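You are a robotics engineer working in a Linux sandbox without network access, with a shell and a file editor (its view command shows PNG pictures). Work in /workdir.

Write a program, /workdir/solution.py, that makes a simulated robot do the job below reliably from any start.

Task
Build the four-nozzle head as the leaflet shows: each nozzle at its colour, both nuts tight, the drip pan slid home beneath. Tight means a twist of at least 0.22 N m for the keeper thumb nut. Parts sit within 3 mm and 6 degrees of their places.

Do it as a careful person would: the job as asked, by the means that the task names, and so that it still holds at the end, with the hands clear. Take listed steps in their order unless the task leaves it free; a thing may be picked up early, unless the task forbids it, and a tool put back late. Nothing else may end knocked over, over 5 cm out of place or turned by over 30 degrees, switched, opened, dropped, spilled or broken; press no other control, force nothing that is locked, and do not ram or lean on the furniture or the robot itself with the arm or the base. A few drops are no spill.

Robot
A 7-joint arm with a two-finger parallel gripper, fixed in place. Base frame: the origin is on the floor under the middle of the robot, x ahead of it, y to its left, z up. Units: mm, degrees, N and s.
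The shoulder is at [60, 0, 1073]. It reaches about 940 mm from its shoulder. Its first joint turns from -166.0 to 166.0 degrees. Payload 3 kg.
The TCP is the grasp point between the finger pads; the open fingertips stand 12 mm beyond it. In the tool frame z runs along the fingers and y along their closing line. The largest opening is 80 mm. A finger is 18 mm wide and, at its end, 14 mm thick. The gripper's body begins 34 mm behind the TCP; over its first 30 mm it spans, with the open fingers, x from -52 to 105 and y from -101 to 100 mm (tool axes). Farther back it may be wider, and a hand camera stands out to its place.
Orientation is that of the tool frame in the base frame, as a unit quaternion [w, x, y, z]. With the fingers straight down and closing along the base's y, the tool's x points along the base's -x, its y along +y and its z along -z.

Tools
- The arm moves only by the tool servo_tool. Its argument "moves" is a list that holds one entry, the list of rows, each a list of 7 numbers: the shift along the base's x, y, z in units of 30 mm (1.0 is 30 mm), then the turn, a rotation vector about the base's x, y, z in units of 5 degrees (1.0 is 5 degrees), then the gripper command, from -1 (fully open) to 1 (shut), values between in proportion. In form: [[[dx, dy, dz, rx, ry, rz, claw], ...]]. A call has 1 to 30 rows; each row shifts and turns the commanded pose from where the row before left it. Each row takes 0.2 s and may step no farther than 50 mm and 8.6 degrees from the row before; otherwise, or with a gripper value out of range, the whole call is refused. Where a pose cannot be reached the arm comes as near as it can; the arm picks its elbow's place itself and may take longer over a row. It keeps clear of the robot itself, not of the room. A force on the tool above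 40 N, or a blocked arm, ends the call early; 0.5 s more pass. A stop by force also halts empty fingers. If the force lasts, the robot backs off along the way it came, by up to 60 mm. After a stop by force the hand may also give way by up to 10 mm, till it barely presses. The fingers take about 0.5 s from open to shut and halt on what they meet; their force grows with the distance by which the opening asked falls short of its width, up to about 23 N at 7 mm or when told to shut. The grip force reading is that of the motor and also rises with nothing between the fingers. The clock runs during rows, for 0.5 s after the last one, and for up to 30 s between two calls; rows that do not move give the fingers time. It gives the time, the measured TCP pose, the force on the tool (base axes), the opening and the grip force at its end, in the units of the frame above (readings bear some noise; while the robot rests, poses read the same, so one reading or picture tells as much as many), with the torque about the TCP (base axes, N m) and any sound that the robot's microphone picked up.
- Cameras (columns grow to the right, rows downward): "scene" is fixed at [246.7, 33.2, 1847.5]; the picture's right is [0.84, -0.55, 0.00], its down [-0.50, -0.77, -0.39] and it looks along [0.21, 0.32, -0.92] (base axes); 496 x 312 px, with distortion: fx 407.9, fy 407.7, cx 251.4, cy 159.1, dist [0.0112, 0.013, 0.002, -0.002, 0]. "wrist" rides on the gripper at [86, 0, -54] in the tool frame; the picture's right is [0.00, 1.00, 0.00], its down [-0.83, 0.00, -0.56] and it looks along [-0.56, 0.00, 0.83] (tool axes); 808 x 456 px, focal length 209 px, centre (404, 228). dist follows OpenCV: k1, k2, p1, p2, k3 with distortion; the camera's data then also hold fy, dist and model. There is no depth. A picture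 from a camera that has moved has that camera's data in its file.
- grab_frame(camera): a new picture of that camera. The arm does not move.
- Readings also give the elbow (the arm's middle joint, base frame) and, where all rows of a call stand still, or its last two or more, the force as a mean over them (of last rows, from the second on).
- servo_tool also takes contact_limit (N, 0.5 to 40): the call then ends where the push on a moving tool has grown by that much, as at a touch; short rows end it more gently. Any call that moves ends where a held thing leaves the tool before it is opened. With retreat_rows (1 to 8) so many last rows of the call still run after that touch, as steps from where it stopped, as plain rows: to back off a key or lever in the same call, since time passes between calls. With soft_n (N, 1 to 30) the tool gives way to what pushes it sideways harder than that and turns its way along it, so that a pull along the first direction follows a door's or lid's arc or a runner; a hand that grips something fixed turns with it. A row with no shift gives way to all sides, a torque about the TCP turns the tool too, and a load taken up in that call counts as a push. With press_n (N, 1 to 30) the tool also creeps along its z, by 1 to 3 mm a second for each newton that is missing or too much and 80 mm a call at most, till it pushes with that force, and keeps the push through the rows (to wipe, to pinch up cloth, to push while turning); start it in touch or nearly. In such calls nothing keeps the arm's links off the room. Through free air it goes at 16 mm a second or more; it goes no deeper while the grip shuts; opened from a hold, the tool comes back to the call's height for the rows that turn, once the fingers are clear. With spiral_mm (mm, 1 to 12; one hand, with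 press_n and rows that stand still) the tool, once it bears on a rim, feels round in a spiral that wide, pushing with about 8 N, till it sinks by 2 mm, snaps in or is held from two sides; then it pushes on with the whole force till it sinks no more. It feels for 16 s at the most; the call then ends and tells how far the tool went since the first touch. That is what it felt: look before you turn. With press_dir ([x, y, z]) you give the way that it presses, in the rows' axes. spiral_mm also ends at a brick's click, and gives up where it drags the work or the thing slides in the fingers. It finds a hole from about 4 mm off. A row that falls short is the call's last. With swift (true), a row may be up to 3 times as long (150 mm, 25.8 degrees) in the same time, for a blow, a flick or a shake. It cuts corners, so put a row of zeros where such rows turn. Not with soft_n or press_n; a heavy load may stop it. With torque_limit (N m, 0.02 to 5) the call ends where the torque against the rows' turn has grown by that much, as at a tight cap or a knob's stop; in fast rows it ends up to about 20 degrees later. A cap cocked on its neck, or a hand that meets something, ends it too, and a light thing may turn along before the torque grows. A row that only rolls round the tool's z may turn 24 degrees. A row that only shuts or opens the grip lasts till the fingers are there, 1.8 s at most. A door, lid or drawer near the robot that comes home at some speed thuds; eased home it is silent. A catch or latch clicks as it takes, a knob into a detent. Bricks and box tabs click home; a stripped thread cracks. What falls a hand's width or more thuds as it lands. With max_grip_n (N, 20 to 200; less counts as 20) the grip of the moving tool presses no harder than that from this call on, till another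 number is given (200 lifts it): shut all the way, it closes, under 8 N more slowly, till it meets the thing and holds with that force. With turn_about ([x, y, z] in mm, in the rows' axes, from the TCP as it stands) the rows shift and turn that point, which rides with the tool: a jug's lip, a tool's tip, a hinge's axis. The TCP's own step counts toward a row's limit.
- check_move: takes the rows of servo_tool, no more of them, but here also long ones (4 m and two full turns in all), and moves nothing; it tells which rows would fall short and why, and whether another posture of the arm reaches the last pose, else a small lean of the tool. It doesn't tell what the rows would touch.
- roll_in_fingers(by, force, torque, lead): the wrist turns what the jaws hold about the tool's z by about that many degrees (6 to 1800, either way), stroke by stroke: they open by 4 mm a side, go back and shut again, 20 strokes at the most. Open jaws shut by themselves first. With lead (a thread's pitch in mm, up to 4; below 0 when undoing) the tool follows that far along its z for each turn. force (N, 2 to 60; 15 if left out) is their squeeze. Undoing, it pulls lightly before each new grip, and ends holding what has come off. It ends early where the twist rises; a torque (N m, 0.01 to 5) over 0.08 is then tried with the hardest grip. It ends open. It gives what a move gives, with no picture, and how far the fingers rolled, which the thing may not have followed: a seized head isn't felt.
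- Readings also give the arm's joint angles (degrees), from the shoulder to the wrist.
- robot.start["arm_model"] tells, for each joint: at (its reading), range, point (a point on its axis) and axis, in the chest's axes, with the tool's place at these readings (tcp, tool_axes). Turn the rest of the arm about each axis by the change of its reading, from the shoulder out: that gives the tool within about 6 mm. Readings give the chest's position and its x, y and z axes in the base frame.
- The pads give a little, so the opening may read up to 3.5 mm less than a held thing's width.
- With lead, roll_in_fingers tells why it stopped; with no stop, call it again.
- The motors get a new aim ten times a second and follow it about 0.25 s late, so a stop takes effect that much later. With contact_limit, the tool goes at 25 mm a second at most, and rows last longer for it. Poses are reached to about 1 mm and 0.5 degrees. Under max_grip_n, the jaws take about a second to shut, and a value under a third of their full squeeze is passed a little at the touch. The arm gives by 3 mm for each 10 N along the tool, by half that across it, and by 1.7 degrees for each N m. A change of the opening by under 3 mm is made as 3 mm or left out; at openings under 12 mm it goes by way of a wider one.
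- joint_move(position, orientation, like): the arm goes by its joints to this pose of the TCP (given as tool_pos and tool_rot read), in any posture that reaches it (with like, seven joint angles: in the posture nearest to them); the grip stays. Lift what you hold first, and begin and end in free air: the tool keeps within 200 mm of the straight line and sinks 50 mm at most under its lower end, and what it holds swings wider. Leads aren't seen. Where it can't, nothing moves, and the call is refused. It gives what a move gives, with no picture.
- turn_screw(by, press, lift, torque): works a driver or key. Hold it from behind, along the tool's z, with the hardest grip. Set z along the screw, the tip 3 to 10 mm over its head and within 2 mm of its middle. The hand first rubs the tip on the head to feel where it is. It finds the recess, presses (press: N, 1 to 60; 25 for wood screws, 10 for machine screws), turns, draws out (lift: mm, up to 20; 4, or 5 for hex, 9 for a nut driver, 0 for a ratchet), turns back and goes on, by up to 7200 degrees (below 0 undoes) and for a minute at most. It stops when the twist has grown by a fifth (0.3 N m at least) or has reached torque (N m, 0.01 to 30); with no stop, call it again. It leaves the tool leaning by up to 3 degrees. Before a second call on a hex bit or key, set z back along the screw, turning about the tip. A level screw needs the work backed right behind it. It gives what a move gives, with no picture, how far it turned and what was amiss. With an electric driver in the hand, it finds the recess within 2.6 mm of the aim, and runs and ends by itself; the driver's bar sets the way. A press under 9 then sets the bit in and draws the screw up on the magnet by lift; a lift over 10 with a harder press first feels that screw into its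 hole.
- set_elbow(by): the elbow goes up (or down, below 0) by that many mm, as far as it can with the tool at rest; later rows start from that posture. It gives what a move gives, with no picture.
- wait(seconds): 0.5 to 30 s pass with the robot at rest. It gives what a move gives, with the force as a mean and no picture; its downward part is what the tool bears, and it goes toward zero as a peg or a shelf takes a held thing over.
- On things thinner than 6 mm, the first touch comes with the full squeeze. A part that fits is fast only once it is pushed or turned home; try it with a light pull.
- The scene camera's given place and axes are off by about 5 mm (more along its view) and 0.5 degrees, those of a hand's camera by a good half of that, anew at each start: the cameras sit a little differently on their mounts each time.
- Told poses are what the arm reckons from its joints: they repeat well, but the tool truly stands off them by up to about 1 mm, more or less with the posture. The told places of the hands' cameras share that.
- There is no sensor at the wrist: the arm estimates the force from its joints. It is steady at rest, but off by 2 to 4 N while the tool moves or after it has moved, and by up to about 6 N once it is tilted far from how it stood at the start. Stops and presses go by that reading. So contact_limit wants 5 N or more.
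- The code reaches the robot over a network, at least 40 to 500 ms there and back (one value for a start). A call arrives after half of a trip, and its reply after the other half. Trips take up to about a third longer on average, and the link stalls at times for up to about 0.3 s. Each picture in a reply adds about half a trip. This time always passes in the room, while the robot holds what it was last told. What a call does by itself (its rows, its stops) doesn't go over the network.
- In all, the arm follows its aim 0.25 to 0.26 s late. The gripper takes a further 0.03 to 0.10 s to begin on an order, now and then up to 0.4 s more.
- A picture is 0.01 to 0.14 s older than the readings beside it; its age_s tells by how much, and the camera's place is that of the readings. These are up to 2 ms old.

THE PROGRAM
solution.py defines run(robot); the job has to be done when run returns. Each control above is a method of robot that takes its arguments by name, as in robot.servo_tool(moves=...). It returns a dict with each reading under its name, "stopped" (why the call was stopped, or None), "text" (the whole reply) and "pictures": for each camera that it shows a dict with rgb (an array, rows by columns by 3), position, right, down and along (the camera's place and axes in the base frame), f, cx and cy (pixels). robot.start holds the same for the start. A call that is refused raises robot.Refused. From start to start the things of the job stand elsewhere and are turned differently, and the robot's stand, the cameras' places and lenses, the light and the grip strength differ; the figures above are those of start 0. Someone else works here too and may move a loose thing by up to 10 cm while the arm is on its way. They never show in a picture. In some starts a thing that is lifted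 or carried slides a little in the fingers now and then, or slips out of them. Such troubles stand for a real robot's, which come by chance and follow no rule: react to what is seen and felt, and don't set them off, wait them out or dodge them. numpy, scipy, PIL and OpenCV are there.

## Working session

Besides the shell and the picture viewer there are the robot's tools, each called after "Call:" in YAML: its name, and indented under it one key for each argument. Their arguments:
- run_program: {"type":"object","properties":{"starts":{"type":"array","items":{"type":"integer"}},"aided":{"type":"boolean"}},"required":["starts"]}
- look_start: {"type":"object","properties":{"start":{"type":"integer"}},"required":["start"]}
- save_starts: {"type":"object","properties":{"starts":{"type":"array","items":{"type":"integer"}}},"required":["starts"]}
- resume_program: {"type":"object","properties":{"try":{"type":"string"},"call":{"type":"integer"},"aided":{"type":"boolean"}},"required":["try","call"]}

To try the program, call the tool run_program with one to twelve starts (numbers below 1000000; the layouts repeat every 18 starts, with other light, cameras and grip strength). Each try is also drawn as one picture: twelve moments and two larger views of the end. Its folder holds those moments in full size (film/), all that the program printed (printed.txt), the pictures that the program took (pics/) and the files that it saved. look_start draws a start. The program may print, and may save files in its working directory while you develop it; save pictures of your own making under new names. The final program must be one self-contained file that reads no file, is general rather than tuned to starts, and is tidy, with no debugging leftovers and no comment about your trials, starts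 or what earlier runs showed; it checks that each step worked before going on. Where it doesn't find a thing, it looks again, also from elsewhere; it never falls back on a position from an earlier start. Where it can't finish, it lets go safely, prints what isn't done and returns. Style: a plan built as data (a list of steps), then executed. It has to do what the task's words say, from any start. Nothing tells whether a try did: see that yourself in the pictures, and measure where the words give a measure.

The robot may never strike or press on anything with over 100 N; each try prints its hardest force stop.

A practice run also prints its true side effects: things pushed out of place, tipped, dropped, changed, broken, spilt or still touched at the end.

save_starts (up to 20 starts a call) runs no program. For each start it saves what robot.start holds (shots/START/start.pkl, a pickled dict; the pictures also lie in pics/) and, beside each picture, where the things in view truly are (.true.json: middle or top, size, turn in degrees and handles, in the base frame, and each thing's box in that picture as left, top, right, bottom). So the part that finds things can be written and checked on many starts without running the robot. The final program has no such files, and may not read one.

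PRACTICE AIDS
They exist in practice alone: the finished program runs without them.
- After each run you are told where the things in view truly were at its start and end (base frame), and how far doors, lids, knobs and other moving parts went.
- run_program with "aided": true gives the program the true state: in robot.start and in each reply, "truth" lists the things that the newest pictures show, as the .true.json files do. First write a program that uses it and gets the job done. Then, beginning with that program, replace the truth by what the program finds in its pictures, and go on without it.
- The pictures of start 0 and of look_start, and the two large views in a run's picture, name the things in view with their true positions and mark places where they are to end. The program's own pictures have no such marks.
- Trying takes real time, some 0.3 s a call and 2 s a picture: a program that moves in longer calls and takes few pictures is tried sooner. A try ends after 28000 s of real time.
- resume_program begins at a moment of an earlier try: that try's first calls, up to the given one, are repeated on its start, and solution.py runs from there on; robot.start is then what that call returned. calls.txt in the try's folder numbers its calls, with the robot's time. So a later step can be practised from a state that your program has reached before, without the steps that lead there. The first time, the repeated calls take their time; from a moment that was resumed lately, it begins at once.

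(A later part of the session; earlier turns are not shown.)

```bash
cd /workdir && wc -l src/*.py && cat src/a_geometry.py src/b_vision.py
```

```text
  339 src/a_geometry.py
  235 src/b_vision.py
  153 src/c_arm.py
  207 src/d_bench.py
  284 src/e_plan.py
  311 src/f_job.py
  235 src/g_build.py
 1764 total
"""Builds the four-nozzle head: pan, bushes, nozzles, spacers, keeper bar, thumb nuts.

The hand camera finds every part by matching a model of its edges to the pictures. Each move is
checked against a model of the bench before it is made, and each step is checked once it is done.
Units are mm, degrees and N. A pose is a 4 x 4 matrix in the base frame.
"""
import copy
import functools
import itertools
from collections import namedtuple

import cv2
import numpy as np
from scipy.spatial.transform import Rotation

# ---------------------------------------------------------------- geometry

TABLE = 740.0
UP = np.array([0.0, 0.0, 1.0])
FAR = 30.0


def turn(axis, degrees):
    return Rotation.from_euler(axis, degrees, degrees=True).as_matrix()


def pose(position=(0, 0, 0), rotation=np.eye(3)):
    T = np.eye(4)
    T[:3, :3], T[:3, 3] = rotation, position
    return T


def flat(x, y, yaw=0.0, z=TABLE):
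    return pose((x, y, z), turn("z", yaw))


def inverse(T):
    return pose(-T[:3, :3].T @ T[:3, 3], T[:3, :3].T)


def apply(T, points):
    return np.asarray(points, float) @ T[:3, :3].T + T[:3, 3]


def shifted(T, offset):
    return pose(T[:3, 3] + offset, T[:3, :3])


def nudged(T, step, pivot):
    """T moved by step: a shift, then a rotation vector in degrees about the pivot."""
    R = Rotation.from_rotvec(step[3:], degrees=True).as_matrix()
    return pose(R @ (T[:3, 3] - pivot) + pivot + step[:3], R @ T[:3, :3])


def unit(v):
    return v / (np.linalg.norm(v, axis=-1, keepdims=True) + 1e-12)


def bearing(v):
    return float(np.degrees(np.arctan2(v[1], v[0])))


def towards(degrees):
    return np.array([np.cos(np.radians(degrees)), np.sin(np.radians(degrees)), 0.0])


def angle(a, b):
    return float(np.degrees(np.arccos(np.clip(unit(a) @ unit(b), -1, 1))))


def wrapped(degrees):
    return (degrees + 180.0) % 360.0 - 180.0


def apart(a, b):
    """The horizontal distance between two points."""
    return float(np.hypot(a[0] - b[0], a[1] - b[1]))


class Block:
    """A box, or the upright cylinder in it, placed by the pose of its middle."""

    def __init__(self, T, half, is_round=False):
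        self.T, self.half, self.is_round = T, np.asarray(half, float), is_round

    def placed(self, T):
        return Block(T @ self.T, self.half, self.is_round)

    def distance(self, points):
        local = (points - self.T[:3, 3]) @ self.T[:3, :3]
        q = np.abs(local) - self.half
        if self.is_round:
            q = np.stack([np.hypot(local[..., 0], local[..., 1]) - self.half[0], q[..., 2]], -1)
        return np.linalg.norm(np.maximum(q, 0), axis=-1) + np.minimum(q.max(-1), 0)

    def hides(self, points, eye, grow):
        """Which of the points lie behind the box, grown by so much, as seen from the eye."""
        back = inverse(self.T)
        start = apply(back, eye)
        way = apply(back, points) - start + 1e-9
        a, b = (-self.half - grow - start) / way, (self.half + grow - start) / way
        enter, leave = np.minimum(a, b).max(-1), np.maximum(a, b).min(-1)
        return (enter < leave) & (enter < 1) & (leave > 0)

    def skin(self, spacing=np.inf):
        """Points over the surface; without a spacing, just enough to span its outline."""
        ticks = [np.linspace(-h, h, 2 + int(2 * h / spacing)) for h in self.half]
        if self.is_round:
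            around = np.linspace(0, 2 * np.pi, 16, endpoint=False)
            local = [(self.half[0] * np.cos(a), self.half[0] * np.sin(a), z)
                     for a in around for z in ticks[2]]
        else:
            local = np.array(list(itertools.product(*ticks)))
            local = local[(np.abs(local) >= self.half - 1e-6).any(1)]
        return apply(self.T, local)


def box(x, y, z):
    """A block from its spans; a single number spans that far to both sides."""
    spans = np.array([(-s, s) if np.isscalar(s) else s for s in (x, y, z)], float)
    return Block(pose(spans.mean(1)), np.abs(spans[:, 1] - spans[:, 0]) / 2)


def post(radius, z, x=0.0):
    return Block(pose((x, 0, np.mean(z))), (radius, radius, (z[1] - z[0]) / 2), True)


def line(a, b, spacing=6.0):
    """Points along an edge, with their tangents."""
    a, b = np.array(a, float), np.array(b, float)
    n = max(3, int(np.linalg.norm(b - a) / spacing))
    return a + ((np.arange(n) + 0.5) / n)[:, None] * (b - a), np.tile(unit(b - a), (n, 1))


def ring(radius, z, x=0.0, n=24):
    a = np.linspace(0, 2 * np.pi, n, endpoint=False)
    points = np.c_[x + radius * np.cos(a), radius * np.sin(a), np.full(n, z)]
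    return points, unit(np.roll(points, -1, 0) - np.roll(points, 1, 0))


def rectangle(x, y, z):
    y0, y1 = (-y, y) if np.isscalar(y) else y
    corners = [(-x, y0, z), (x, y0, z), (x, y1, z), (-x, y1, z)]
    return [line(corners[i - 1], corners[i]) for i in range(4)]


def joined(edges):
    return tuple(np.vstack(column) for column in zip(*edges))


class Shape:
    """A thing made of blocks, with the edges and the plan (see search) by which it is recognised."""

    def __init__(self, name, blocks, edges=(), plan=(), colour="any"):
        self.name, self.blocks, self.plan, self.colour = name, blocks, plan, colour
        self.fixed_edges = joined(edges) if edges else None
        self.hulls, self.spins = [block.skin() for block in blocks], [np.eye(4)]
        self.skin = np.vstack([block.skin(12) for block in blocks])
        self.low, self.high = self.skin.min(0), self.skin.max(0)
        self.middle = (self.low + self.high) / 2
        self.core = np.vstack([0.75 * block.skin(12) + 0.25 * block.T[:3, 3] for block in blocks])

    def gap(self, points):
        """The least distance to points given in the shape's own frame, up to FAR."""
        near = points[((points > self.low - FAR) & (points < self.high + FAR)).all(1)]
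        return min(FAR, *(b.distance(near).min() for b in self.blocks)) if len(near) else FAR

    def edges(self, eye):
        """The edge points and tangents that an eye, given in the shape's own frame, can see."""
        points, tangents = self.fixed_edges
        seen = ~np.any([b.hides(points, eye, -1.0) for b in self.blocks], 0)
        return points[seen], tangents[seen]


class Turned(Shape):
    """A round thing given by its profile of (z, radius, depth of five lobes), and its bore.

    spot is the (z, radius) of a ball inside it that shows its colour, seam those of a colour's border.
    """

    def __init__(self, name, profile, spot, colour, bore=None, seam=None):
        self.profile = np.array([(*p, 0.0)[:3] for p in profile], float)
        self.profile[:, 0] += 1e-3 * np.arange(len(profile))
        self.spot, self.bore, self.seam = spot, bore, seam
        self.sections = [(a, b) for a, b in zip(self.profile, self.profile[1:]) if b[0] - a[0] > 0.1]
        blocks = [post(max(a[1], b[1]), (a[0], b[0])) for a, b in self.sections]
        super().__init__(name, blocks, (), [(spot[0], colour, [post(spot[1], (-9, 9))])], colour)
        self.hulls = [np.vstack([self.section(end[0], 20)[0] for end in ends]) for ends in self.sections]
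        self.spins = [flat(0, 0, yaw, 0) for yaw in ((0, 24, 48) if self.profile[:, 2].any() else (0,))]

    def resting(self, lean):
        """Its pose on a level top, spot over the origin, with its axis leaning so far towards x."""
        R = turn("y", lean)
        lowest = (self.profile[:, 0] * R[2, 2] - self.profile[:, 1] * abs(R[2, 0])).min()
        return pose((-R[0, 2] * self.spot[0], 0, -lowest), R)

    def leans(self):
        """The leans at which it can come to rest: one for each long side of its outline's hull."""
        outline = np.vstack([self.profile[:, :2], self.profile[:, :2] * (1, -1)])
        hull = cv2.convexHull(np.float32(outline))[:, 0]
        sides = [b - a for a, b in zip(hull, np.roll(hull, -1, 0))
                 if np.linalg.norm(b - a) > 0.15 * np.ptp(outline[:, 0])]
        leans = {round(angle(np.array([-side[1], side[0]]), np.array([1.0, 0]))) for side in sides}
        return sorted(leans if np.ptp(outline[:len(self.profile), 1]) else leans - {180})

    def radius(self, z, around):
        heights, radii, lobes = self.profile.T
        return (np.interp(z, heights, radii)
                - np.interp(z, heights, lobes) * (1 - np.cos(5 * around)) / 2)

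    def section(self, z, n=40):
        return ring(self.radius(z, np.linspace(0, 2 * np.pi, n, endpoint=False)), z, n=n)

    def contains(self, points):
        x, y, z = np.moveaxis(points, -1, 0)
        return ((np.hypot(x, y) < self.radius(z, np.arctan2(y, x)) - 0.12)
                & (z > self.profile[0, 0] + 0.1) & (z < self.profile[-1, 0] - 0.1))

    def edges(self, eye):
        """The outline as seen from the eye, and the near halves of the bore's rim and of the seam."""
        edges = [self.section(z) for z in self.profile[:, 0]]
        if np.hypot(eye[0], eye[1]) > 1.5 * self.profile[:, 1].max():
            for a, b in self.sections:
                if b[0] - a[0] > 3:
                    ends = [self.section(z, 120)[0] for z in (a[0], b[0])]
                    sideways = [np.cross(unit((e - eye) * (1, 1, 0)), eye)[:, 2] for e in ends]
                    for pick in (np.argmin, np.argmax):
                        edges.append(line(*(e[pick(s)] for e, s in zip(ends, sideways)), 2.5))
        points, tangents = joined(edges)
        steps = np.r_[0.5:4:0.5, 4:20:1.0, 20:130:3.0]
        sight = points[:, None] + np.r_[-steps, steps][:, None] * unit(eye - points)[:, None]
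        outline = ~self.contains(sight).any(1)
        edges = [(points[outline], tangents[outline])]
        rims = [(z, self.bore) for z, side in ((self.profile[0, 0], -1), (self.profile[-1, 0], 1))
                if self.bore and side * unit(eye - (0, 0, z))[2] > 0.25]
        for z, radius in rims + [self.seam] * bool(self.seam):
            points, tangents = ring(radius, z)
            near = points[:, :2] @ eye[:2] > radius ** 2
            edges.append((points[near], tangents[near]))
        return joined(edges)


# ---------------------------------------------------------------- the parts and the hand

HOLES = (-90.0, -30.0, 30.0, 90.0)
STUDS = (-145.0, 145.0)
PLATE_TOP, BRIDGE_TOP, STUD_TOP = 10.0, 110.0, 145.0
CADDY_TOP, SLOTS = 80.0, (-75.0, -25.0, 25.0, 75.0)

FRAME = Shape(
    "frame",
    [box(165, (-78, 45.5), (0, PLATE_TOP)), box(165, 22, (98, BRIDGE_TOP)), box(128, (31, 37), (PLATE_TOP, 18))]
    + [box((122 * s, 128 * s), (-38, 31), (PLATE_TOP, 18)) for s in (-1, 1)]
    + [post(10, (PLATE_TOP, 98), x) for x in STUDS] + [post(4, (BRIDGE_TOP, STUD_TOP), x) for x in STUDS],
    rectangle(164.9, 22.1, BRIDGE_TOP) + rectangle(164.5, (-77.9, 45.4), 9.1)
    + [ring(12.15, BRIDGE_TOP, x) for x in HOLES],
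    [(9, "any", [box(165, (-78, 45), 9)]), (105, "any", [box(165, 22, 9)])])
KEEPER = Shape(
    "keeper bar", [box(163, 18, (0, 10))],
    rectangle(162.9, 18.15, 10) + [ring(11, 10, x) for x in HOLES] + [ring(4.3, 10, x, 12) for x in STUDS],
    [(8, "any", [box(163, 18, 9)])])
PAN = Shape(
    "drip pan", [box(120, 28, (0, 18)), box(6, (-64, -28), (0, 22))],
    rectangle(119.8, 28, 17.8) + rectangle(119.5, 27.5, 0.6) + rectangle(6.15, (-63.7, -29), 21.6)
    + [line((x, y, 1), (x, y, 17), 4) for x in (-119.7, 119.7) for y in (-27.7, 27.7)]
    + [line((x, -63.7, 1), (x, -63.7, 21), 4) for x in (-6, 6)],
    [(15, "any", [box(120, 28, 9), box(6, (-64, -28), 9)])])
CADDY = Shape(
    "caddy", [box(102, 22, (66, CADDY_TOP)), box(108, 40, (0, 3))]
    + [box((92 * s, 102 * s), 22, (3, 66)) for s in (-1, 1)],
    rectangle(101.8, 21.8, CADDY_TOP) + rectangle(107.5, 40.2, 3),
    [(2, "any", [box(108, 40, 9)]), (78, "any", [box(102, 22, 9)]),
     (125, "cap", [post(9, (-9, 9), x) for x in SLOTS])])
LEAFLET = Shape(
    "leaflet", [box(211, (0, 304), (-3, 0)).placed(pose(rotation=turn("x", 60.6))), box(211, (0, 193), (0, 3)),
                box(211, (145, 193), (0, 130))],
    [line(a, b, 14) for a, b in itertools.pairwise(
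        [(-211, 0, 1), (211, 0, 1), (211, 149.5, 265), (-211, 149.5, 265), (-211, 0, 1)])],
    [(2, "any", [box(211, (0, 190), 9)]), (130, "any", [box(211, (73, 150), 9)])])
BUSH = Turned("guide bush", [(0, 11.2), (14.5, 12.3), (14.5, 17.1), (24, 17.1)], (16, 15), "grey", bore=8.3)
SPACER = Turned("spacer", [(0, 11.1), (15, 11.1)], (8, 10), "orange", bore=4.4)
NUT = Turned("thumb nut", [(0, 8.2), (13, 8.2), (13, 16.3, 2.8), (24, 16.1, 2.8)], (16, 14), "black")
NOZZLE_BODY = [(-47, 6.25), (0, 6.25), (0, 14), (4.7, 14), (4.7, 8.8), (24, 8.8), (24, 9.3), (53, 9.3), (56, 6.5)]
NOZZLES = {colour: Turned(f"{colour} nozzle", [(-72.5, tip), (-50, tip), *NOZZLE_BODY], (38, 9), colour,
                          seam=(24, 9.3))
           for colour, tip in (("yellow", 2.5), ("red", 3.5), ("green", 4.5), ("blue", 5.5))}
APRON = Shape("way in for the pan", [box(124, (-88, -70), (0, 60)), box(32, (-126, -70), (0, 60))])
SURROUNDS = box(165, 126, (0, 60))

SHOULDER = np.array([60.0, 0.0, 1073.0])
FINGERTIP = 12.0
CAMERA = pose((86.3, 0, -54.0), turn("y", -34.1) @ turn("z", 90))
PALM = [box(22, 101, (-50, -34)), box(31, 101, (-100, -50)), box((-52, -28), 18, (-86, -46)),
        box((30, 78), 6, (-100, -66)), box(13, 13, (-24, 3)).placed(CAMERA),
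        post(45, (-160, -100)), box(40, (-90, 0), (-142, -100)), box(12, (40, 106), (-120, -90)),
        post(60, (-265, -160))]
WRIST = Shape("wrist", [post(54, (-56, 100)), post(46, (100, 128))])


def fingers(opening):
    y = opening / 2
    return [box(9, (s * (y + a), s * (y + b)), z) for s in (-1, 1)
            for a, b, z in ((0, 14.5, (-5, FINGERTIP)), (8, 20, (-13, -5)), (12, 26.5, (-34, -13)))]


@functools.cache
def hand_shape(opening):
    return Shape("hand", PALM + fingers(opening))


SURE = 0.42


class Thing:
    """Something on the bench: loose until it is built in, confirmed once found again where it was."""

    def __init__(self, shape, T, loose=True):
        self.shape, self.T, self.loose, self.confirmed = shape, T, loose, False

    @property
    def middle(self):
        return apply(self.T, self.shape.middle)

    @property
    def footing(self):
        """The height of what it rests on."""
        lowest = apply(self.T, self.shape.skin)[:, 2].min()
        return max([lowest] + [TABLE + top for top in (0, PLATE_TOP, BRIDGE_TOP) if TABLE + top < lowest + 4])

    @property
    def sure(self):
        """The share of matching edges that proves it to be there; polished steel mirrors the mat."""
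        return 0.3 if self.shape in NOZZLES.values() else SURE

    @property
    def blocks(self):
        return [block.placed(self.T) for block in self.shape.blocks]


# ---------------------------------------------------------------- pictures

MAT_TINT = np.array([0.26, 0.11])


class View:
    """One picture with the place of its camera; mount corrects where the hand camera sits."""

    def __init__(self, picture, opening=None, mount=np.eye(4)):
        self.focal = np.array([picture["f"], picture.get("fy", picture["f"])])
        self.centre = np.array([picture["cx"], picture["cy"]], float)
        rgb = np.asarray(picture["rgb"])
        if picture.get("dist") is not None:
            lens = np.array([[self.focal[0], 0, self.centre[0]], [0, self.focal[1], self.centre[1]], [0, 0, 1]])
            rgb = cv2.undistort(rgb, lens, np.asarray(picture["dist"], float))
        self.image = cv2.GaussianBlur(rgb.astype(np.float32), (0, 0), 0.7)
        self.size = rgb.shape[:2]
        axes = np.array([picture["right"], picture["down"], picture["along"]], float).T
        self.told = pose(picture["position"], Rotation.from_matrix(axes).as_matrix())
        self.on_hand = opening is not None
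        self.tool = self.told @ inverse(CAMERA)
        self.hand = [b.placed(self.tool) for b in PALM[:2] + fingers(opening)] if self.on_hand else []
        self.remount(mount)
        self.open = ~self.paint([b.skin() for b in self.hand], 4)
        self.colours = self.sort_colours()

    def remount(self, mount):
        self.T = self.told @ mount if self.on_hand else self.told
        self.eye = self.T[:3, 3]

    def sort_colours(self):
        """Masks of the bench's colours, with the white balance and the brightness taken from the mat."""
        smooth = cv2.GaussianBlur(self.image, (0, 0), 0.6) + 6
        red, green, blue = np.moveaxis(np.log(smooth), -1, 0)
        a, b = green - red, green - blue
        greenish = self.open & (a > 0.2) & (a < 0.45) & (b > -0.03) & (b < 0.2)
        if greenish.sum() > 300:
            a, b = a - np.median(a[greenish]) + MAT_TINT[0], b - np.median(b[greenish]) + MAT_TINT[1]
        light = green - np.median(green[greenish if greenish.sum() > 300 else self.open])
        black = light < -0.85
        mat = (np.hypot(a - MAT_TINT[0] - 0.02, b - MAT_TINT[1] - 0.01) < 0.145) & ~black
        caps = {"red": (a < -0.45) & (b < 0.35) & (b > -0.45), "yellow": (a > -0.3) & (a < 0.08) & (b > 0.5),
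                "green": (a > 0.55) & (b > 0.27), "blue": (b < -0.4) & (a > 0.15)}
        return {**caps, "cap": np.any(list(caps.values()), 0), "mat": mat, "any": ~mat,
                "grey": (np.abs(a) < 0.25) & (np.abs(b) < 0.3) & ~mat & (light > -0.45),
                "black": black & (np.abs(a) < 0.45) & (b < 0.35) & (b > -0.55),
                "orange": (a < -0.3) & (b > 0.4) & (b > -0.6 * a)}

    def project(self, points):
        local = (np.asarray(points, float) - self.eye) @ self.T[:3, :3]
        return self.centre + self.focal * local[..., :2] / np.maximum(local[..., 2:], 1.0)

    def rays(self, pixels):
        xy = (np.asarray(pixels, float) - self.centre) / self.focal
        return np.concatenate([xy, np.ones_like(xy[..., :1])], -1) @ self.T[:3, :3].T

    def on_level(self, pixels, z):
        rays = self.rays(pixels)
        return self.eye + rays * (z - self.eye[2]) / np.minimum(rays[..., 2:], -1e-3)

    def shows(self, points, blocks=(), grow=-1.2):
        """Which points are in the picture and behind neither the hand nor the blocks, grown by so much."""
        u, v = np.moveaxis(self.project(points), -1, 0)
        seen = (u > 4) & (u < self.size[1] - 5) & (v > 4) & (v < self.size[0] - 5)
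        for block in self.hand:
            seen &= ~block.hides(points, self.eye, 0.7)
        for block in blocks:
            seen &= ~block.hides(points, self.eye, grow)
        return seen

    def paint(self, hulls, grow=0):
        """The mask that groups of points cover with their convex hulls."""
        mask = np.zeros(self.size, np.uint8)
        for points in hulls:
            ahead = (points - self.eye) @ self.T[:3, 2] > 5
            if ahead.sum() > 2:
                pixels = np.clip(self.project(points[ahead]), -8000, 8000)
                cv2.fillConvexPoly(mask, cv2.convexHull(np.round(pixels * 8).astype(np.int32)), 1, shift=3)
        if grow:
            mask = cv2.dilate(mask, cv2.getStructuringElement(cv2.MORPH_ELLIPSE, (2 * grow + 1,) * 2))
        return mask > 0

    def silhouette(self, things, grow=0):
        return self.paint([apply(t.T, hull) for t in things for hull in t.shape.hulls], grow)

    def sample(self, image, pixels):
        pixels = np.clip(pixels, -9999, 9999).astype(np.float32)
        return cv2.remap(image, pixels[..., 0], pixels[..., 1], cv2.INTER_LINEAR)

    def share(self, colour, points):
        """The share of the points at which the picture shows this colour."""
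        return float(self.sample(np.float32(self.colours[colour]), self.project(points)[None]).mean())

    def tint(self, point, beside):
        """The logarithms of green over red and green over blue at a point, less those of a grey beside it."""
        red, green, blue = np.log(self.sample(self.image, self.project([[point, beside]]))[0].T + 6)
        return -np.diff([green - red, green - blue])[:, 0]

    def edges_of(self, shape, T, blocks=()):
        """The points of a shape's edges that show, and the edges' normals in the picture."""
        points, tangents = shape.edges(apply(inverse(T), self.eye))
        points, tangents = apply(T, points), tangents @ T[:3, :3].T
        seen = self.shows(points, blocks)
        points = points[seen]
        along = unit(self.project(points + 0.3 * tangents[seen]) - self.project(points))
        return points, along[:, ::-1] * (-1, 1)

    def match(self, points, normals, reach):
        """How far along its normal each point lies from a picture edge; NaN where there is none."""
        steps = np.arange(-reach - 0.75, reach + 0.76, 0.25)
        across = self.project(points)[:, None] + steps[:, None] * normals[:, None]
        along = (normals[:, ::-1] * (1, -1))[:, None]
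        profile = sum(self.sample(self.image, across + k * along) for k in (-1, 0, 1)) / 3
        slope = cv2.GaussianBlur(np.linalg.norm(profile[:, 4:] - profile[:, :-4], axis=2), (7, 1), 1.5,
                                 borderType=cv2.BORDER_REPLICATE)
        before, here, after = slope[:, :-2], slope[:, 1:-1], slope[:, 2:]
        offsets = steps[3:-3] + 0.125 * (before - after) / np.minimum(before - 2 * here + after, -1e-6)
        peaks = (here >= before) & (here > after) & (here > 5)
        worth = np.where(peaks, np.sqrt(here) * np.exp(-0.5 * (steps[3:-3] / reach) ** 2), 0)
        best = (np.arange(len(points)), worth.argmax(1))
        return np.where(peaks[best], offsets[best], np.nan)

    def contrasts(self, points, normals, shifts):
        """For each shift of the edge points, how many of them then lie on a step in the picture."""
        pixels = self.project(points + shifts[:, None])
        before, after = (self.sample(self.image, pixels + side * normals) for side in (-1.2, 1.2))
        return np.minimum(np.linalg.norm(after - before, axis=-1) / 25, 1).sum(1)

    def sensitivity(self, points, normals):
        """Pixels along the normals for each mm that the points move."""
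        local = (points - self.eye) @ self.T[:3, :3]
        scaled = normals * self.focal / local[:, 2:]
        return np.c_[scaled, -(scaled * local[:, :2]).sum(1) / local[:, 2]] @ self.T[:3, :3].T


Fit = namedtuple("Fit", "T support count")
ON_TABLE = (30, 30, 0.5, 0, 0, 30)


def robust_step(rows, errors, spread, offset, scale):
    """Least squares that ignores stray matches, with a prior of this spread about the offset."""
    free = spread > 0
    prior = np.diag(1 / spread[free] ** 2)
    rows, step = rows[:, free], np.zeros(len(spread))
    for width in (3 * scale, 2 * scale, scale, scale, scale):
        weights = 1 / (1 + ((errors - rows @ step[free]) / width) ** 2) ** 2 / (2.5 * scale) ** 2
        step[free] = np.linalg.solve(rows.T @ (rows * weights[:, None]) + prior,
                                     rows.T @ (errors * weights) - prior @ offset[free])
    return step


def fit(shape, T, views, spread=ON_TABLE, blocks=(), reaches=(5, 3, 2, 1.5), heading=0.0, mount=None):
    """Moves a pose till the shape's edges lie on those of the pictures.

    spread says how far it may go, along and about level axes with x towards the heading. Given a
    mount, the hand camera's seat is adjusted too, in place. support is the share of matching edges.
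    """
    spread = np.r_[spread, [5, 5, 5, 0.6, 0.6, 0.6] if mount is not None else []].astype(float)
    offset, axes = np.zeros(len(spread)), turn("z", heading)
    for reach in (*reaches, None):
        pivot, rows, errors = apply(T, shape.middle), [], []
        for view in views:
            points, normals = view.edges_of(shape, T, blocks)
            if len(points):
                pull = view.sensitivity(points, normals)
                columns = [pull @ axes, np.radians(np.cross(points - pivot, pull)) @ axes]
                if mount is not None:
                    columns += [-pull @ view.T[:3, :3],
                                -np.radians(np.cross(points - view.eye, pull)) @ view.T[:3, :3]]
                rows.append(np.hstack(columns))
                errors.append(view.match(points, normals, reach or 1.5))
        if not rows:
            return Fit(T, 0.0, 0)
        rows, errors = np.vstack(rows), np.concatenate(errors)
        found = np.isfinite(errors)
        if reach is None:
            return Fit(T, float(np.mean(np.abs(np.where(found, errors, 9)) < 0.7)), len(errors))
        step = robust_step(rows[found], errors[found], spread, offset, max(0.6, reach / 3))
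        offset += step
        T = nudged(T, np.r_[axes @ step[:3], axes @ step[3:6]], pivot)
        if mount is not None:
            mount[:] = mount @ nudged(np.eye(4), step[6:], np.zeros(3))
            for view in views:
                view.remount(mount)


def slide(shape, T, views, blocks):
    """The pose near T, shifted on its level, whose edges lie best on those of the pictures, and its score."""
    shifts = grid_about((0, 0), 32).reshape(-1, 3) / 2
    edges = [(view, *view.edges_of(shape, T, blocks)) for view in views]
    scores = sum((view.contrasts(points, normals, shifts) for view, points, normals in edges if len(points)),
                 np.zeros(len(shifts))) / (sum(len(points) for _, points, _ in edges) + 15)
    return scores.max(), shifted(T, shifts[scores.argmax()])


CELL = 4.0


def grid_about(middle, reach):
    ticks = np.arange(-(reach // CELL), reach // CELL + 1) * CELL
    return np.stack([*np.meshgrid(ticks + middle[0], ticks + middle[1]), np.zeros((len(ticks),) * 2)], -1)


def levelled(views, masks, usable, points):
    """Each picture's vote at these points: 1 in its mask, -1 outside it, 0 where it can't tell."""
    return np.array([view.sample(np.float32((mask * 2.0 - 1) * ok), view.project(points))
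                     for view, mask, ok in zip(views, masks, usable)])


def search(plan, views, usable, grid, allowed, yaws, count):
    """The likeliest places of a thing, with scores up to 1, found by sliding its plan over the bench.

    The plan lists (height, colour, blocks): at that height they show that colour, with mat around.
    """
    scores = np.zeros((len(yaws), *grid.shape[:2]), np.float32)
    for height, colour, blocks in plan:
        points = grid + (TABLE + height) * UP
        votes = levelled(views, [v.colours[colour] for v in views], usable, points)
        body = np.where(allowed, votes.sum(0) / np.maximum(np.abs(votes).sum(0), 1), np.float32(-0.5))
        votes = levelled(views, [v.colours["mat"] for v in views], usable, points)
        mat = np.where(votes.max(0) > 0, votes.max(0), votes.min(0))
        patch = grid_about((0, 0), 24 + max(np.linalg.norm(b.skin()[:, :2], axis=1).max() for b in blocks))
        for score, yaw in zip(scores, yaws):
            distance = np.min([b.distance(patch @ turn("z", yaw)) for b in blocks], 0)
            for image, kernel, weight in ((body, distance < -2, 0.65), (mat, abs(distance - 12) < 7, 0.35)):
                score += cv2.filter2D(image, -1, np.float32(kernel * weight / kernel.sum()),
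                                      borderType=cv2.BORDER_CONSTANT)
    best, places = scores.max(0) / len(plan), []
    for _ in range(count):
        i, j = np.unravel_index(best.argmax(), best.shape)
        places.append((float(best[i, j]), flat(*grid[i, j, :2], yaws[scores[:, i, j].argmax()])))
        best[np.linalg.norm(grid - grid[i, j], axis=-1) < 28] = -1
    return places
```

```bash
cd /workdir && cat src/c_arm.py src/d_bench.py
```

```text
# ---------------------------------------------------------------- the arm

class Trouble(Exception):
    """An attempt went wrong; the step may be tried again."""


class Dropped(Trouble):
    """The part has left the fingers."""


def stance(position, heading, tilt=0.0):
    """Where the hand stands: its TCP, the way its camera faces, and its fingers' lean that way."""
    midway = bearing(position - SHOULDER) + 45
    return np.array([*position, midway + wrapped(heading - midway), tilt], float)


def tool(s):
    return pose(s[:3], turn("z", s[3]) @ turn("y", 180 - s[4]))


def stance_of(T):
    heading = bearing(T[:3, 1]) - 90
    return stance(T[:3, 3], heading, bearing((-T[2, 2], T[:3, 2] @ towards(heading))))


def moved(s, offset):
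    return s + np.r_[offset, 0, 0]


def between(a, b, step, degrees):
    """Evenly spaced stances from just after a up to b."""
    n = max(1.0, np.linalg.norm(b[:3] - a[:3]) / step, np.linalg.norm(b[3:] - a[3:]) / degrees)
    return list(np.linspace(a, b, int(np.ceil(n)) + 1)[1:])


def wrist_of(s):
    """The wrist's pose with the elbow up, and how much room the joints then have (1 is ample)."""
    pointing = tool(s)[:3, 2]
    flange = s[:3] - 207 * pointing - SHOULDER
    azimuth = bearing(flange)
    radial = towards(azimuth)
    outward = unit(radial - (radial @ pointing) * pointing)
    span = flange - 88 * outward
    length = np.linalg.norm(span)
    bend = np.degrees(np.arccos(min(1, (length ** 2 + 393 ** 2 - 327 ** 2) / (2 * 393 * length)))) + 12
    wrist_bend = bearing((span @ radial, span[2])) - bend - bearing((pointing @ radial, pointing[2]))
    room = min((712 - length) / 25, (length - 208) / 25, (wrapped(wrist_bend) + 24) / 20,
               (156 - abs(s[3] - azimuth - 45)) / 20)
    return pose(SHOULDER + span, np.c_[outward, pointing, np.cross(outward, pointing)]), room


class Arm:
    """Moves the hand and keeps track of the pose that the robot was last told to hold."""

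    def __init__(self, robot):
        self.robot, self.claw, self.mount = robot, 80.0, np.eye(4)
        self.read(robot.start)

    def read(self, reply):
        w, x, y, z = reply["tool_rot"]
        self.reply = reply
        self.T = self.aim = pose(reply["tool_pos"], Rotation.from_quat((x, y, z, w)).as_matrix())
        self.force, self.opening = np.array(reply["force"]), reply["opening"]

    @property
    def stance(self):
        return stance_of(self.aim)

    def call(self, control, **arguments):
        try:
            self.read(getattr(self.robot, control)(**arguments))
        except self.robot.Refused as refusal:
            raise Trouble(f"the robot refused a move: {refusal}") from refusal
        return self.reply["stopped"]

    def follow(self, stances, **options):
        """Runs one row for each stance. Returns why the arm stopped early, or None."""
        for first in range(0, len(stances), 30):
            rows, aim = [], self.aim
            for s in stances[first:first + 30]:
                T = tool(s)
                spin = Rotation.from_matrix(T[:3, :3] @ aim[:3, :3].T).as_rotvec(degrees=True)
                rows.append([*((T[:3, 3] - aim[:3, 3]) / 30).tolist(), *(spin / 5).tolist(), 1 - self.claw / 40])
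                aim = T
            stopped = self.call("servo_tool", moves=[rows], **options)
            if stopped and "left the tool" in stopped:
                raise Dropped("the part slipped out of the fingers")
            if stopped or "out of reach" in self.reply["text"]:
                return stopped or "out of reach"
            if "press_n" not in options:
                self.aim = aim
        return None

    def move(self, *stances, step=45.0, **options):
        path = [self.stance]
        for s in stances:
            path += between(path[-1], s, step, min(7.5, step))
        stopped = self.follow(path[1:], **options)
        if stopped:
            raise Trouble(f"the arm was stopped: {stopped}")

    def rise(self, height):
        self.move(moved(self.stance, height * UP), step=18)

    def settle(self, s):
        """Goes to a stance slowly, and makes up for what the arm still stands off it."""
        self.move(s, step=8)
        error = s[:3] - self.T[:3, 3]
        if 0.7 < np.linalg.norm(error) < 4:
            self.aim = shifted(self.aim, -0.7 * error)
            self.move(s, step=8)

    def reckon(self):
        """In free air: starts anew from the measured pose, should the aim have strayed from it."""
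        if np.linalg.norm(self.aim[:3, 3] - self.T[:3, 3]) > 1.8:
            self.aim = self.T

    def advance(self, s, way):
        """Goes gently to a stance, and along the way a little past it, till the hand bears on something.

        Returns how far short of the stance that was.
        """
        if not self.follow(between(self.stance, moved(s, -1.5 * way), 8, 5), contact_limit=12):
            free = self.force
            for depth in (0.5, 2.0, 3.5, 5.0):
                self.move(moved(s, depth * way), step=2)
                note("advance", depth, (self.aim[:3, 3] - self.T[:3, 3]) @ way, (free - self.force) @ way)
                if (self.aim[:3, 3] - self.T[:3, 3]) @ way > 1.0 or (free - self.force) @ way > 5:
                    break
        return float((s[:3] - self.T[:3, 3]) @ way)

    def turn_back(self, heading, wrist):
        """Turns the hand back to a heading, at which its last joint had this reading, the way it came."""
        s, near = self.stance, heading + wrist - self.reply["joint angles"][6]
        s[3] = near + wrapped(s[3] - near)
        self.follow(between(s, np.r_[s[:3], heading, 0], 45, 7.5))

    def ease(self):
        """Takes the load off whatever the hand bears on."""
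        self.move(np.r_[self.T[:3, 3], self.stance[3:]], step=3)

    def grip(self, opening):
        self.claw = float(np.clip(opening, 0, 80))
        self.follow([self.stance])

    def look(self):
        picture = self.robot.grab_frame(camera="wrist")["pictures"]["wrist"]
        return View(picture, self.opening, self.mount)

    def scene(self):
        return View(self.robot.grab_frame(camera="scene")["pictures"]["scene"])


# ---------------------------------------------------------------- the bench

STOCK = {FRAME: 1, PAN: 1, KEEPER: 1, CADDY: 1, LEAFLET: 1, **{n: 1 for n in NOZZLES.values()},
         BUSH: 4, SPACER: 2, NUT: 2}


class Bench:
    """What stands where, as last seen."""

    def __init__(self):
        self.things, self.lost, self.grid, self.inland = [], [], None, None

    def all(self, shape):
        return [thing for thing in self.things if thing.shape is shape]

    def loose(self, shape):
        return [thing for thing in self.all(shape) if thing.loose]

    def missing(self):
        return [shape for shape, count in STOCK.items() if len(self.all(shape)) < count]

    def others(self, *things):
        return [thing for thing in self.things if thing not in things]

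    def blocks(self, *but):
        return [block for thing in self.others(*but) for block in thing.blocks]

    def outline(self, views):
        """Maps the table top, as each cell's distance from its edge."""
        points = np.vstack([view.on_level(np.argwhere(cv2.erode(
            np.uint8(view.colours["mat"] & view.open), np.ones((9, 9))))[::7, ::-1], TABLE) for view in views])
        points = points[np.linalg.norm(points - SHOULDER, axis=1) < 1400]
        if len(points) < 200:
            raise Trouble("the bench's mat is not in sight")
        middle = (points.min(0) + points.max(0)) / 2
        self.grid = grid_about(middle, 780)
        top = np.zeros(self.grid.shape[:2], np.uint8)
        cv2.fillConvexPoly(top, cv2.convexHull(np.int32((points - self.grid[0, 0])[:, :2] / CELL)), 1)
        inside, outside = (cv2.distanceTransform(mask, cv2.DIST_L2, 3) for mask in (top, 1 - top))
        self.inland = CELL * (inside - outside)

    def from_edge(self, points):
        cells = np.clip(np.int32(np.round((points - self.grid[0, 0])[..., :2] / CELL)), 0, len(self.grid) - 1)
        return self.inland[cells[..., 1], cells[..., 0]]

    def lose(self, thing):
        """Strikes a thing off, and notes where to begin looking for it."""
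        self.things = self.others(thing)
        self.lost = [other for other in self.lost if other is not thing] + [thing]

    def strike_off(self, views, but=None):
        """Loses the loose things in whose place the pictures show bare mat. Returns whether any."""
        gone = []
        for thing, view in itertools.product(self.others(but), views):
            if thing.loose and not thing.confirmed and thing not in gone:
                core = apply(thing.T, thing.shape.core)
                near = np.linalg.norm(core - view.eye, axis=1) < 380
                seen = core[near & view.shows(core, self.blocks(thing), 3)]
                if (len(seen) > len(core) / 3 and view.share("mat", seen) > 0.5 and thing.sure >
                        fit(thing.shape, thing.T, [view], (3, 3, 0, 0, 0, 3), reaches=(2,)).support):
                    note("gone", thing.shape.name, thing.T, view.share("mat", seen))
                    gone.append(thing)
        for thing in gone:
            self.lose(thing)
        return bool(gone)

    def take_stock(self, views, shapes=STOCK, fallen=False):
        """Looks in the pictures for whatever is not accounted for, if need be in any resting pose."""
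        for shape in shapes:
            if shape in NOZZLES.values():
                self.find_in_caddy(shape, views)
            if shape in self.missing():
                if isinstance(shape, Turned) and (fallen or shape in NOZZLES.values()):
                    self.find_fallen(shape, views)
                else:
                    self.find(shape, views, fallen)
        for old in self.lost:
            for thing in self.loose(old.shape):
                thing.confirmed |= apart(thing.middle, old.middle) < 5
        self.lost = [thing for thing in self.lost if thing.shape in self.missing()]

    def admit(self, shape, T):
        """Books a find, unless all of its kind are accounted for or it is one of them seen again."""
        thing = Thing(shape, T, shape not in (FRAME, LEAFLET))
        if shape in self.missing() and all(np.linalg.norm(thing.middle - t.middle) > 20 for t in self.all(shape)):
            self.things.append(thing)

    def find(self, shape, views, fallen):
        """Finds things that stand on the table by their plan; a fallen one may be leaning on something."""
        usable = [view.open & ~view.silhouette(self.things, 2) for view in views]
        yaws = [0] if isinstance(shape, Turned) else np.arange(0, 360 if shape in (FRAME, PAN) else 180, 5)
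        if shape is LEAFLET and self.all(FRAME):
            yaws = bearing(self.all(FRAME)[0].T[:3, 0]) + np.arange(-40, 41, 4)
        found, wanted = [], STOCK[shape] - len(self.all(shape))
        for score, T in search(shape.plan, views, usable, self.grid, self.inland > -20, yaws, wanted + 3):
            if score > 0.3 and (shape is LEAFLET or apart(T[:3, 3], SHOULDER) < 960):
                result = fit(shape, T, views, blocks=self.blocks(), reaches=(8, 5, 3, 2))
                if fallen and shape in (KEEPER, PAN) and result.support < 0.75:
                    leaning = fit(shape, result.T, views, (30, 30, 15, 10, 10, 30), self.blocks(),
                                  (16, 12, 8, 5, 3, 2))
                    result = leaning if leaning.support > max(0.6, result.support + 0.15) else result
                found.append((score + 0.4 * result.support, result.T))
                note("found", shape.name, round(score, 2), round(result.support, 2), result.T)
        for worth, T in sorted(found, key=lambda entry: -entry[0]):
            if worth > 0.65:
                self.admit(shape, T)

    def find_in_caddy(self, shape, views):
        for caddy, x in itertools.product(self.all(CADDY), SLOTS):
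            T = caddy.T @ pose((x, 0, CADDY_TOP))
            cap = apply(T, [(0, 0, z) for z in (46, 49, 52)])
            shares = [view.share(shape.colour, cap) for view in views if view.shows(cap).all()]
            if not self.all(shape) and shares and np.mean(shares) > 0.4:
                self.things.append(Thing(shape, T))

    def likely_spots(self, shape, views, usable):
        """Places on the table and on the frame where a part's colour shows; for a grey one, the frame's tops."""
        frame = self.all(FRAME)[0]
        plate, bridge = frame.blocks[:2]
        over_bridge = bridge.distance(self.grid + (TABLE + BRIDGE_TOP) * UP) < 8
        tries = [(0, 13, self.inland > -8, 8), (BRIDGE_TOP, 13, over_bridge, 2)]
        if shape in NOZZLES.values():
            tries.append((0, shape.spot[0] - shape.low[2], self.inland > -8, 2))
        for level, height, allowed, count in tries:
            plan = [(level + height, shape.colour, [post(shape.spot[1], (-9, 9))])]
            for score, spot in search(plan, views, usable, self.grid, allowed, [0], count):
                if score > 0.15:
                    on_plate = plate.distance(spot[:3, 3] + 5 * UP) < 0
                    yield shifted(spot, max(level, PLATE_TOP * on_plate) * UP)
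        for x in range(-150, 151, 30) if shape is BUSH else ():
            for y, z in ((0, BRIDGE_TOP), (-62, PLATE_TOP), (-30, PLATE_TOP), (35, PLATE_TOP)):
                if z == BRIDGE_TOP or y < -50 or abs(x) > 140:
                    yield frame.T @ pose((x, y, z))

    def find_fallen(self, shape, views):
        """Finds a round part in whichever resting pose fits the pictures best."""
        alike = [t for t in self.things if shape is BUSH or t.shape.colour == shape.colour]
        usable, blocks = [view.open & ~view.silhouette(alike, 2) for view in views], self.blocks()
        leans, step, support, count = shape.leans(), 15, 0.6, 70
        if shape in NOZZLES.values():
            leans, step, support, count = (0, 82, 89, 96, 103), 3, 0.45, 250
        for spot in self.likely_spots(shape, views, usable):
            near = post(2.5 * shape.spot[1] + 10, (0, 30)).placed(spot).skin()
            patches = [view.paint([near]) & view.colours[shape.colour] & ok for view, ok in zip(views, usable)]
            overlap, fits = functools.partial(self.overlap, shape, views, patches), []
            for lean in leans:
                lying = 0 < lean < 180
                poses = [spot @ flat(0, 0, yaw, 0) @ shape.resting(lean) for yaw in range(0, 360 if lying else 1, step)]
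                slid = [slide(shape, T, views, blocks) for T in sorted(poses, key=overlap)[-12:]]
                fits += [fit(shape, T @ spin, views, (4, 4, 3, 0, 3 * lying, 8), blocks, heading=bearing(T[:3, 2]))
                         for score, T in sorted(slid, key=lambda entry: entry[0])[-4:] if score > 0.5
                         for spin in shape.spins]
            fits = [found for found in fits if found.count > count and found.support > support]
            best = max(fits, key=lambda found: found.support + overlap(found.T), default=None)
            if best: note("fallen", shape.name, spot[2, 3] - TABLE, best.T, best.support, best.count, np.array([overlap(best.T)]), max(slide(shape, best.T, views, blocks)[0], 0))
            if best and overlap(best.T) > 0.6:
                self.admit(shape, best.T)
            if shape not in self.missing():
                return

    @staticmethod
    def overlap(shape, views, patches, T):
        """How well a shape at this pose covers the patches of its colour and keeps off the mat, up to 1."""
        hulls, shared, either = [apply(T, hull) for hull in shape.hulls], 0, 0
        for view, patch in zip(views, patches):
            drawn = view.paint(hulls) & view.open
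            shared += np.count_nonzero(drawn & view.colours["any"])
            either += np.count_nonzero(drawn | patch)
        return shared / max(either, 1)

    def free_spots(self, part, room, count):
        """Places within easy reach with so much bare table around them, the nearest to the part first."""
        points = self.grid[::6, ::6].reshape(-1, 3) + (TABLE + 8) * UP
        reach = np.hypot(*(points - SHOULDER)[:, :2].T)
        points = points[(reach > 380) & (reach < 690) & (self.from_edge(points) > 70)]
        blocks = self.blocks(part) + [SURROUNDS.placed(self.all(FRAME)[0].T)]
        gaps = np.min([block.distance(points + h * UP) - h / 2 for block in blocks for h in (0, 90)], 0)
        gaps = np.minimum(gaps, self.from_edge(points))
        cost = np.hypot(*(points - part.middle)[:, :2].T) + 12 * np.maximum(room - gaps, 0)
        spots = []
        for point in points[np.argsort(cost)]:
            if len(spots) < count and all(apart(point, spot) > 45 for spot in spots):
                spots.append(point)
        return spots

    def gap(self, shape, T, but=()):
        """The least distance between a shape at this pose and the things on the bench, up to FAR."""
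        least = FAR
        for thing in self.others(*but):
            to_shape = inverse(T) @ thing.T
            spans = np.linalg.norm(shape.high - shape.low) + np.linalg.norm(thing.shape.high - thing.shape.low)
            if np.linalg.norm(apply(to_shape, thing.shape.middle) - shape.middle) < spans / 2 + FAR:
                least = min(least, shape.gap(apply(to_shape, thing.shape.skin)),
                            thing.shape.gap(apply(inverse(to_shape), shape.skin)))
        return least

    def clearance(self, s, opening, but=(), least_room=0.0):
        """How far the hand at this stance is from everything; far below zero if out of reach."""
        T = tool(s)
        wrist, room = wrist_of(s)
        if room < least_room:
            return -FAR
        hand = hand_shape(round(opening))
        return min(self.gap(hand, T, but), self.gap(WRIST, wrist, but),
                   apply(T, hand.skin)[:, 2].min() - TABLE)
```

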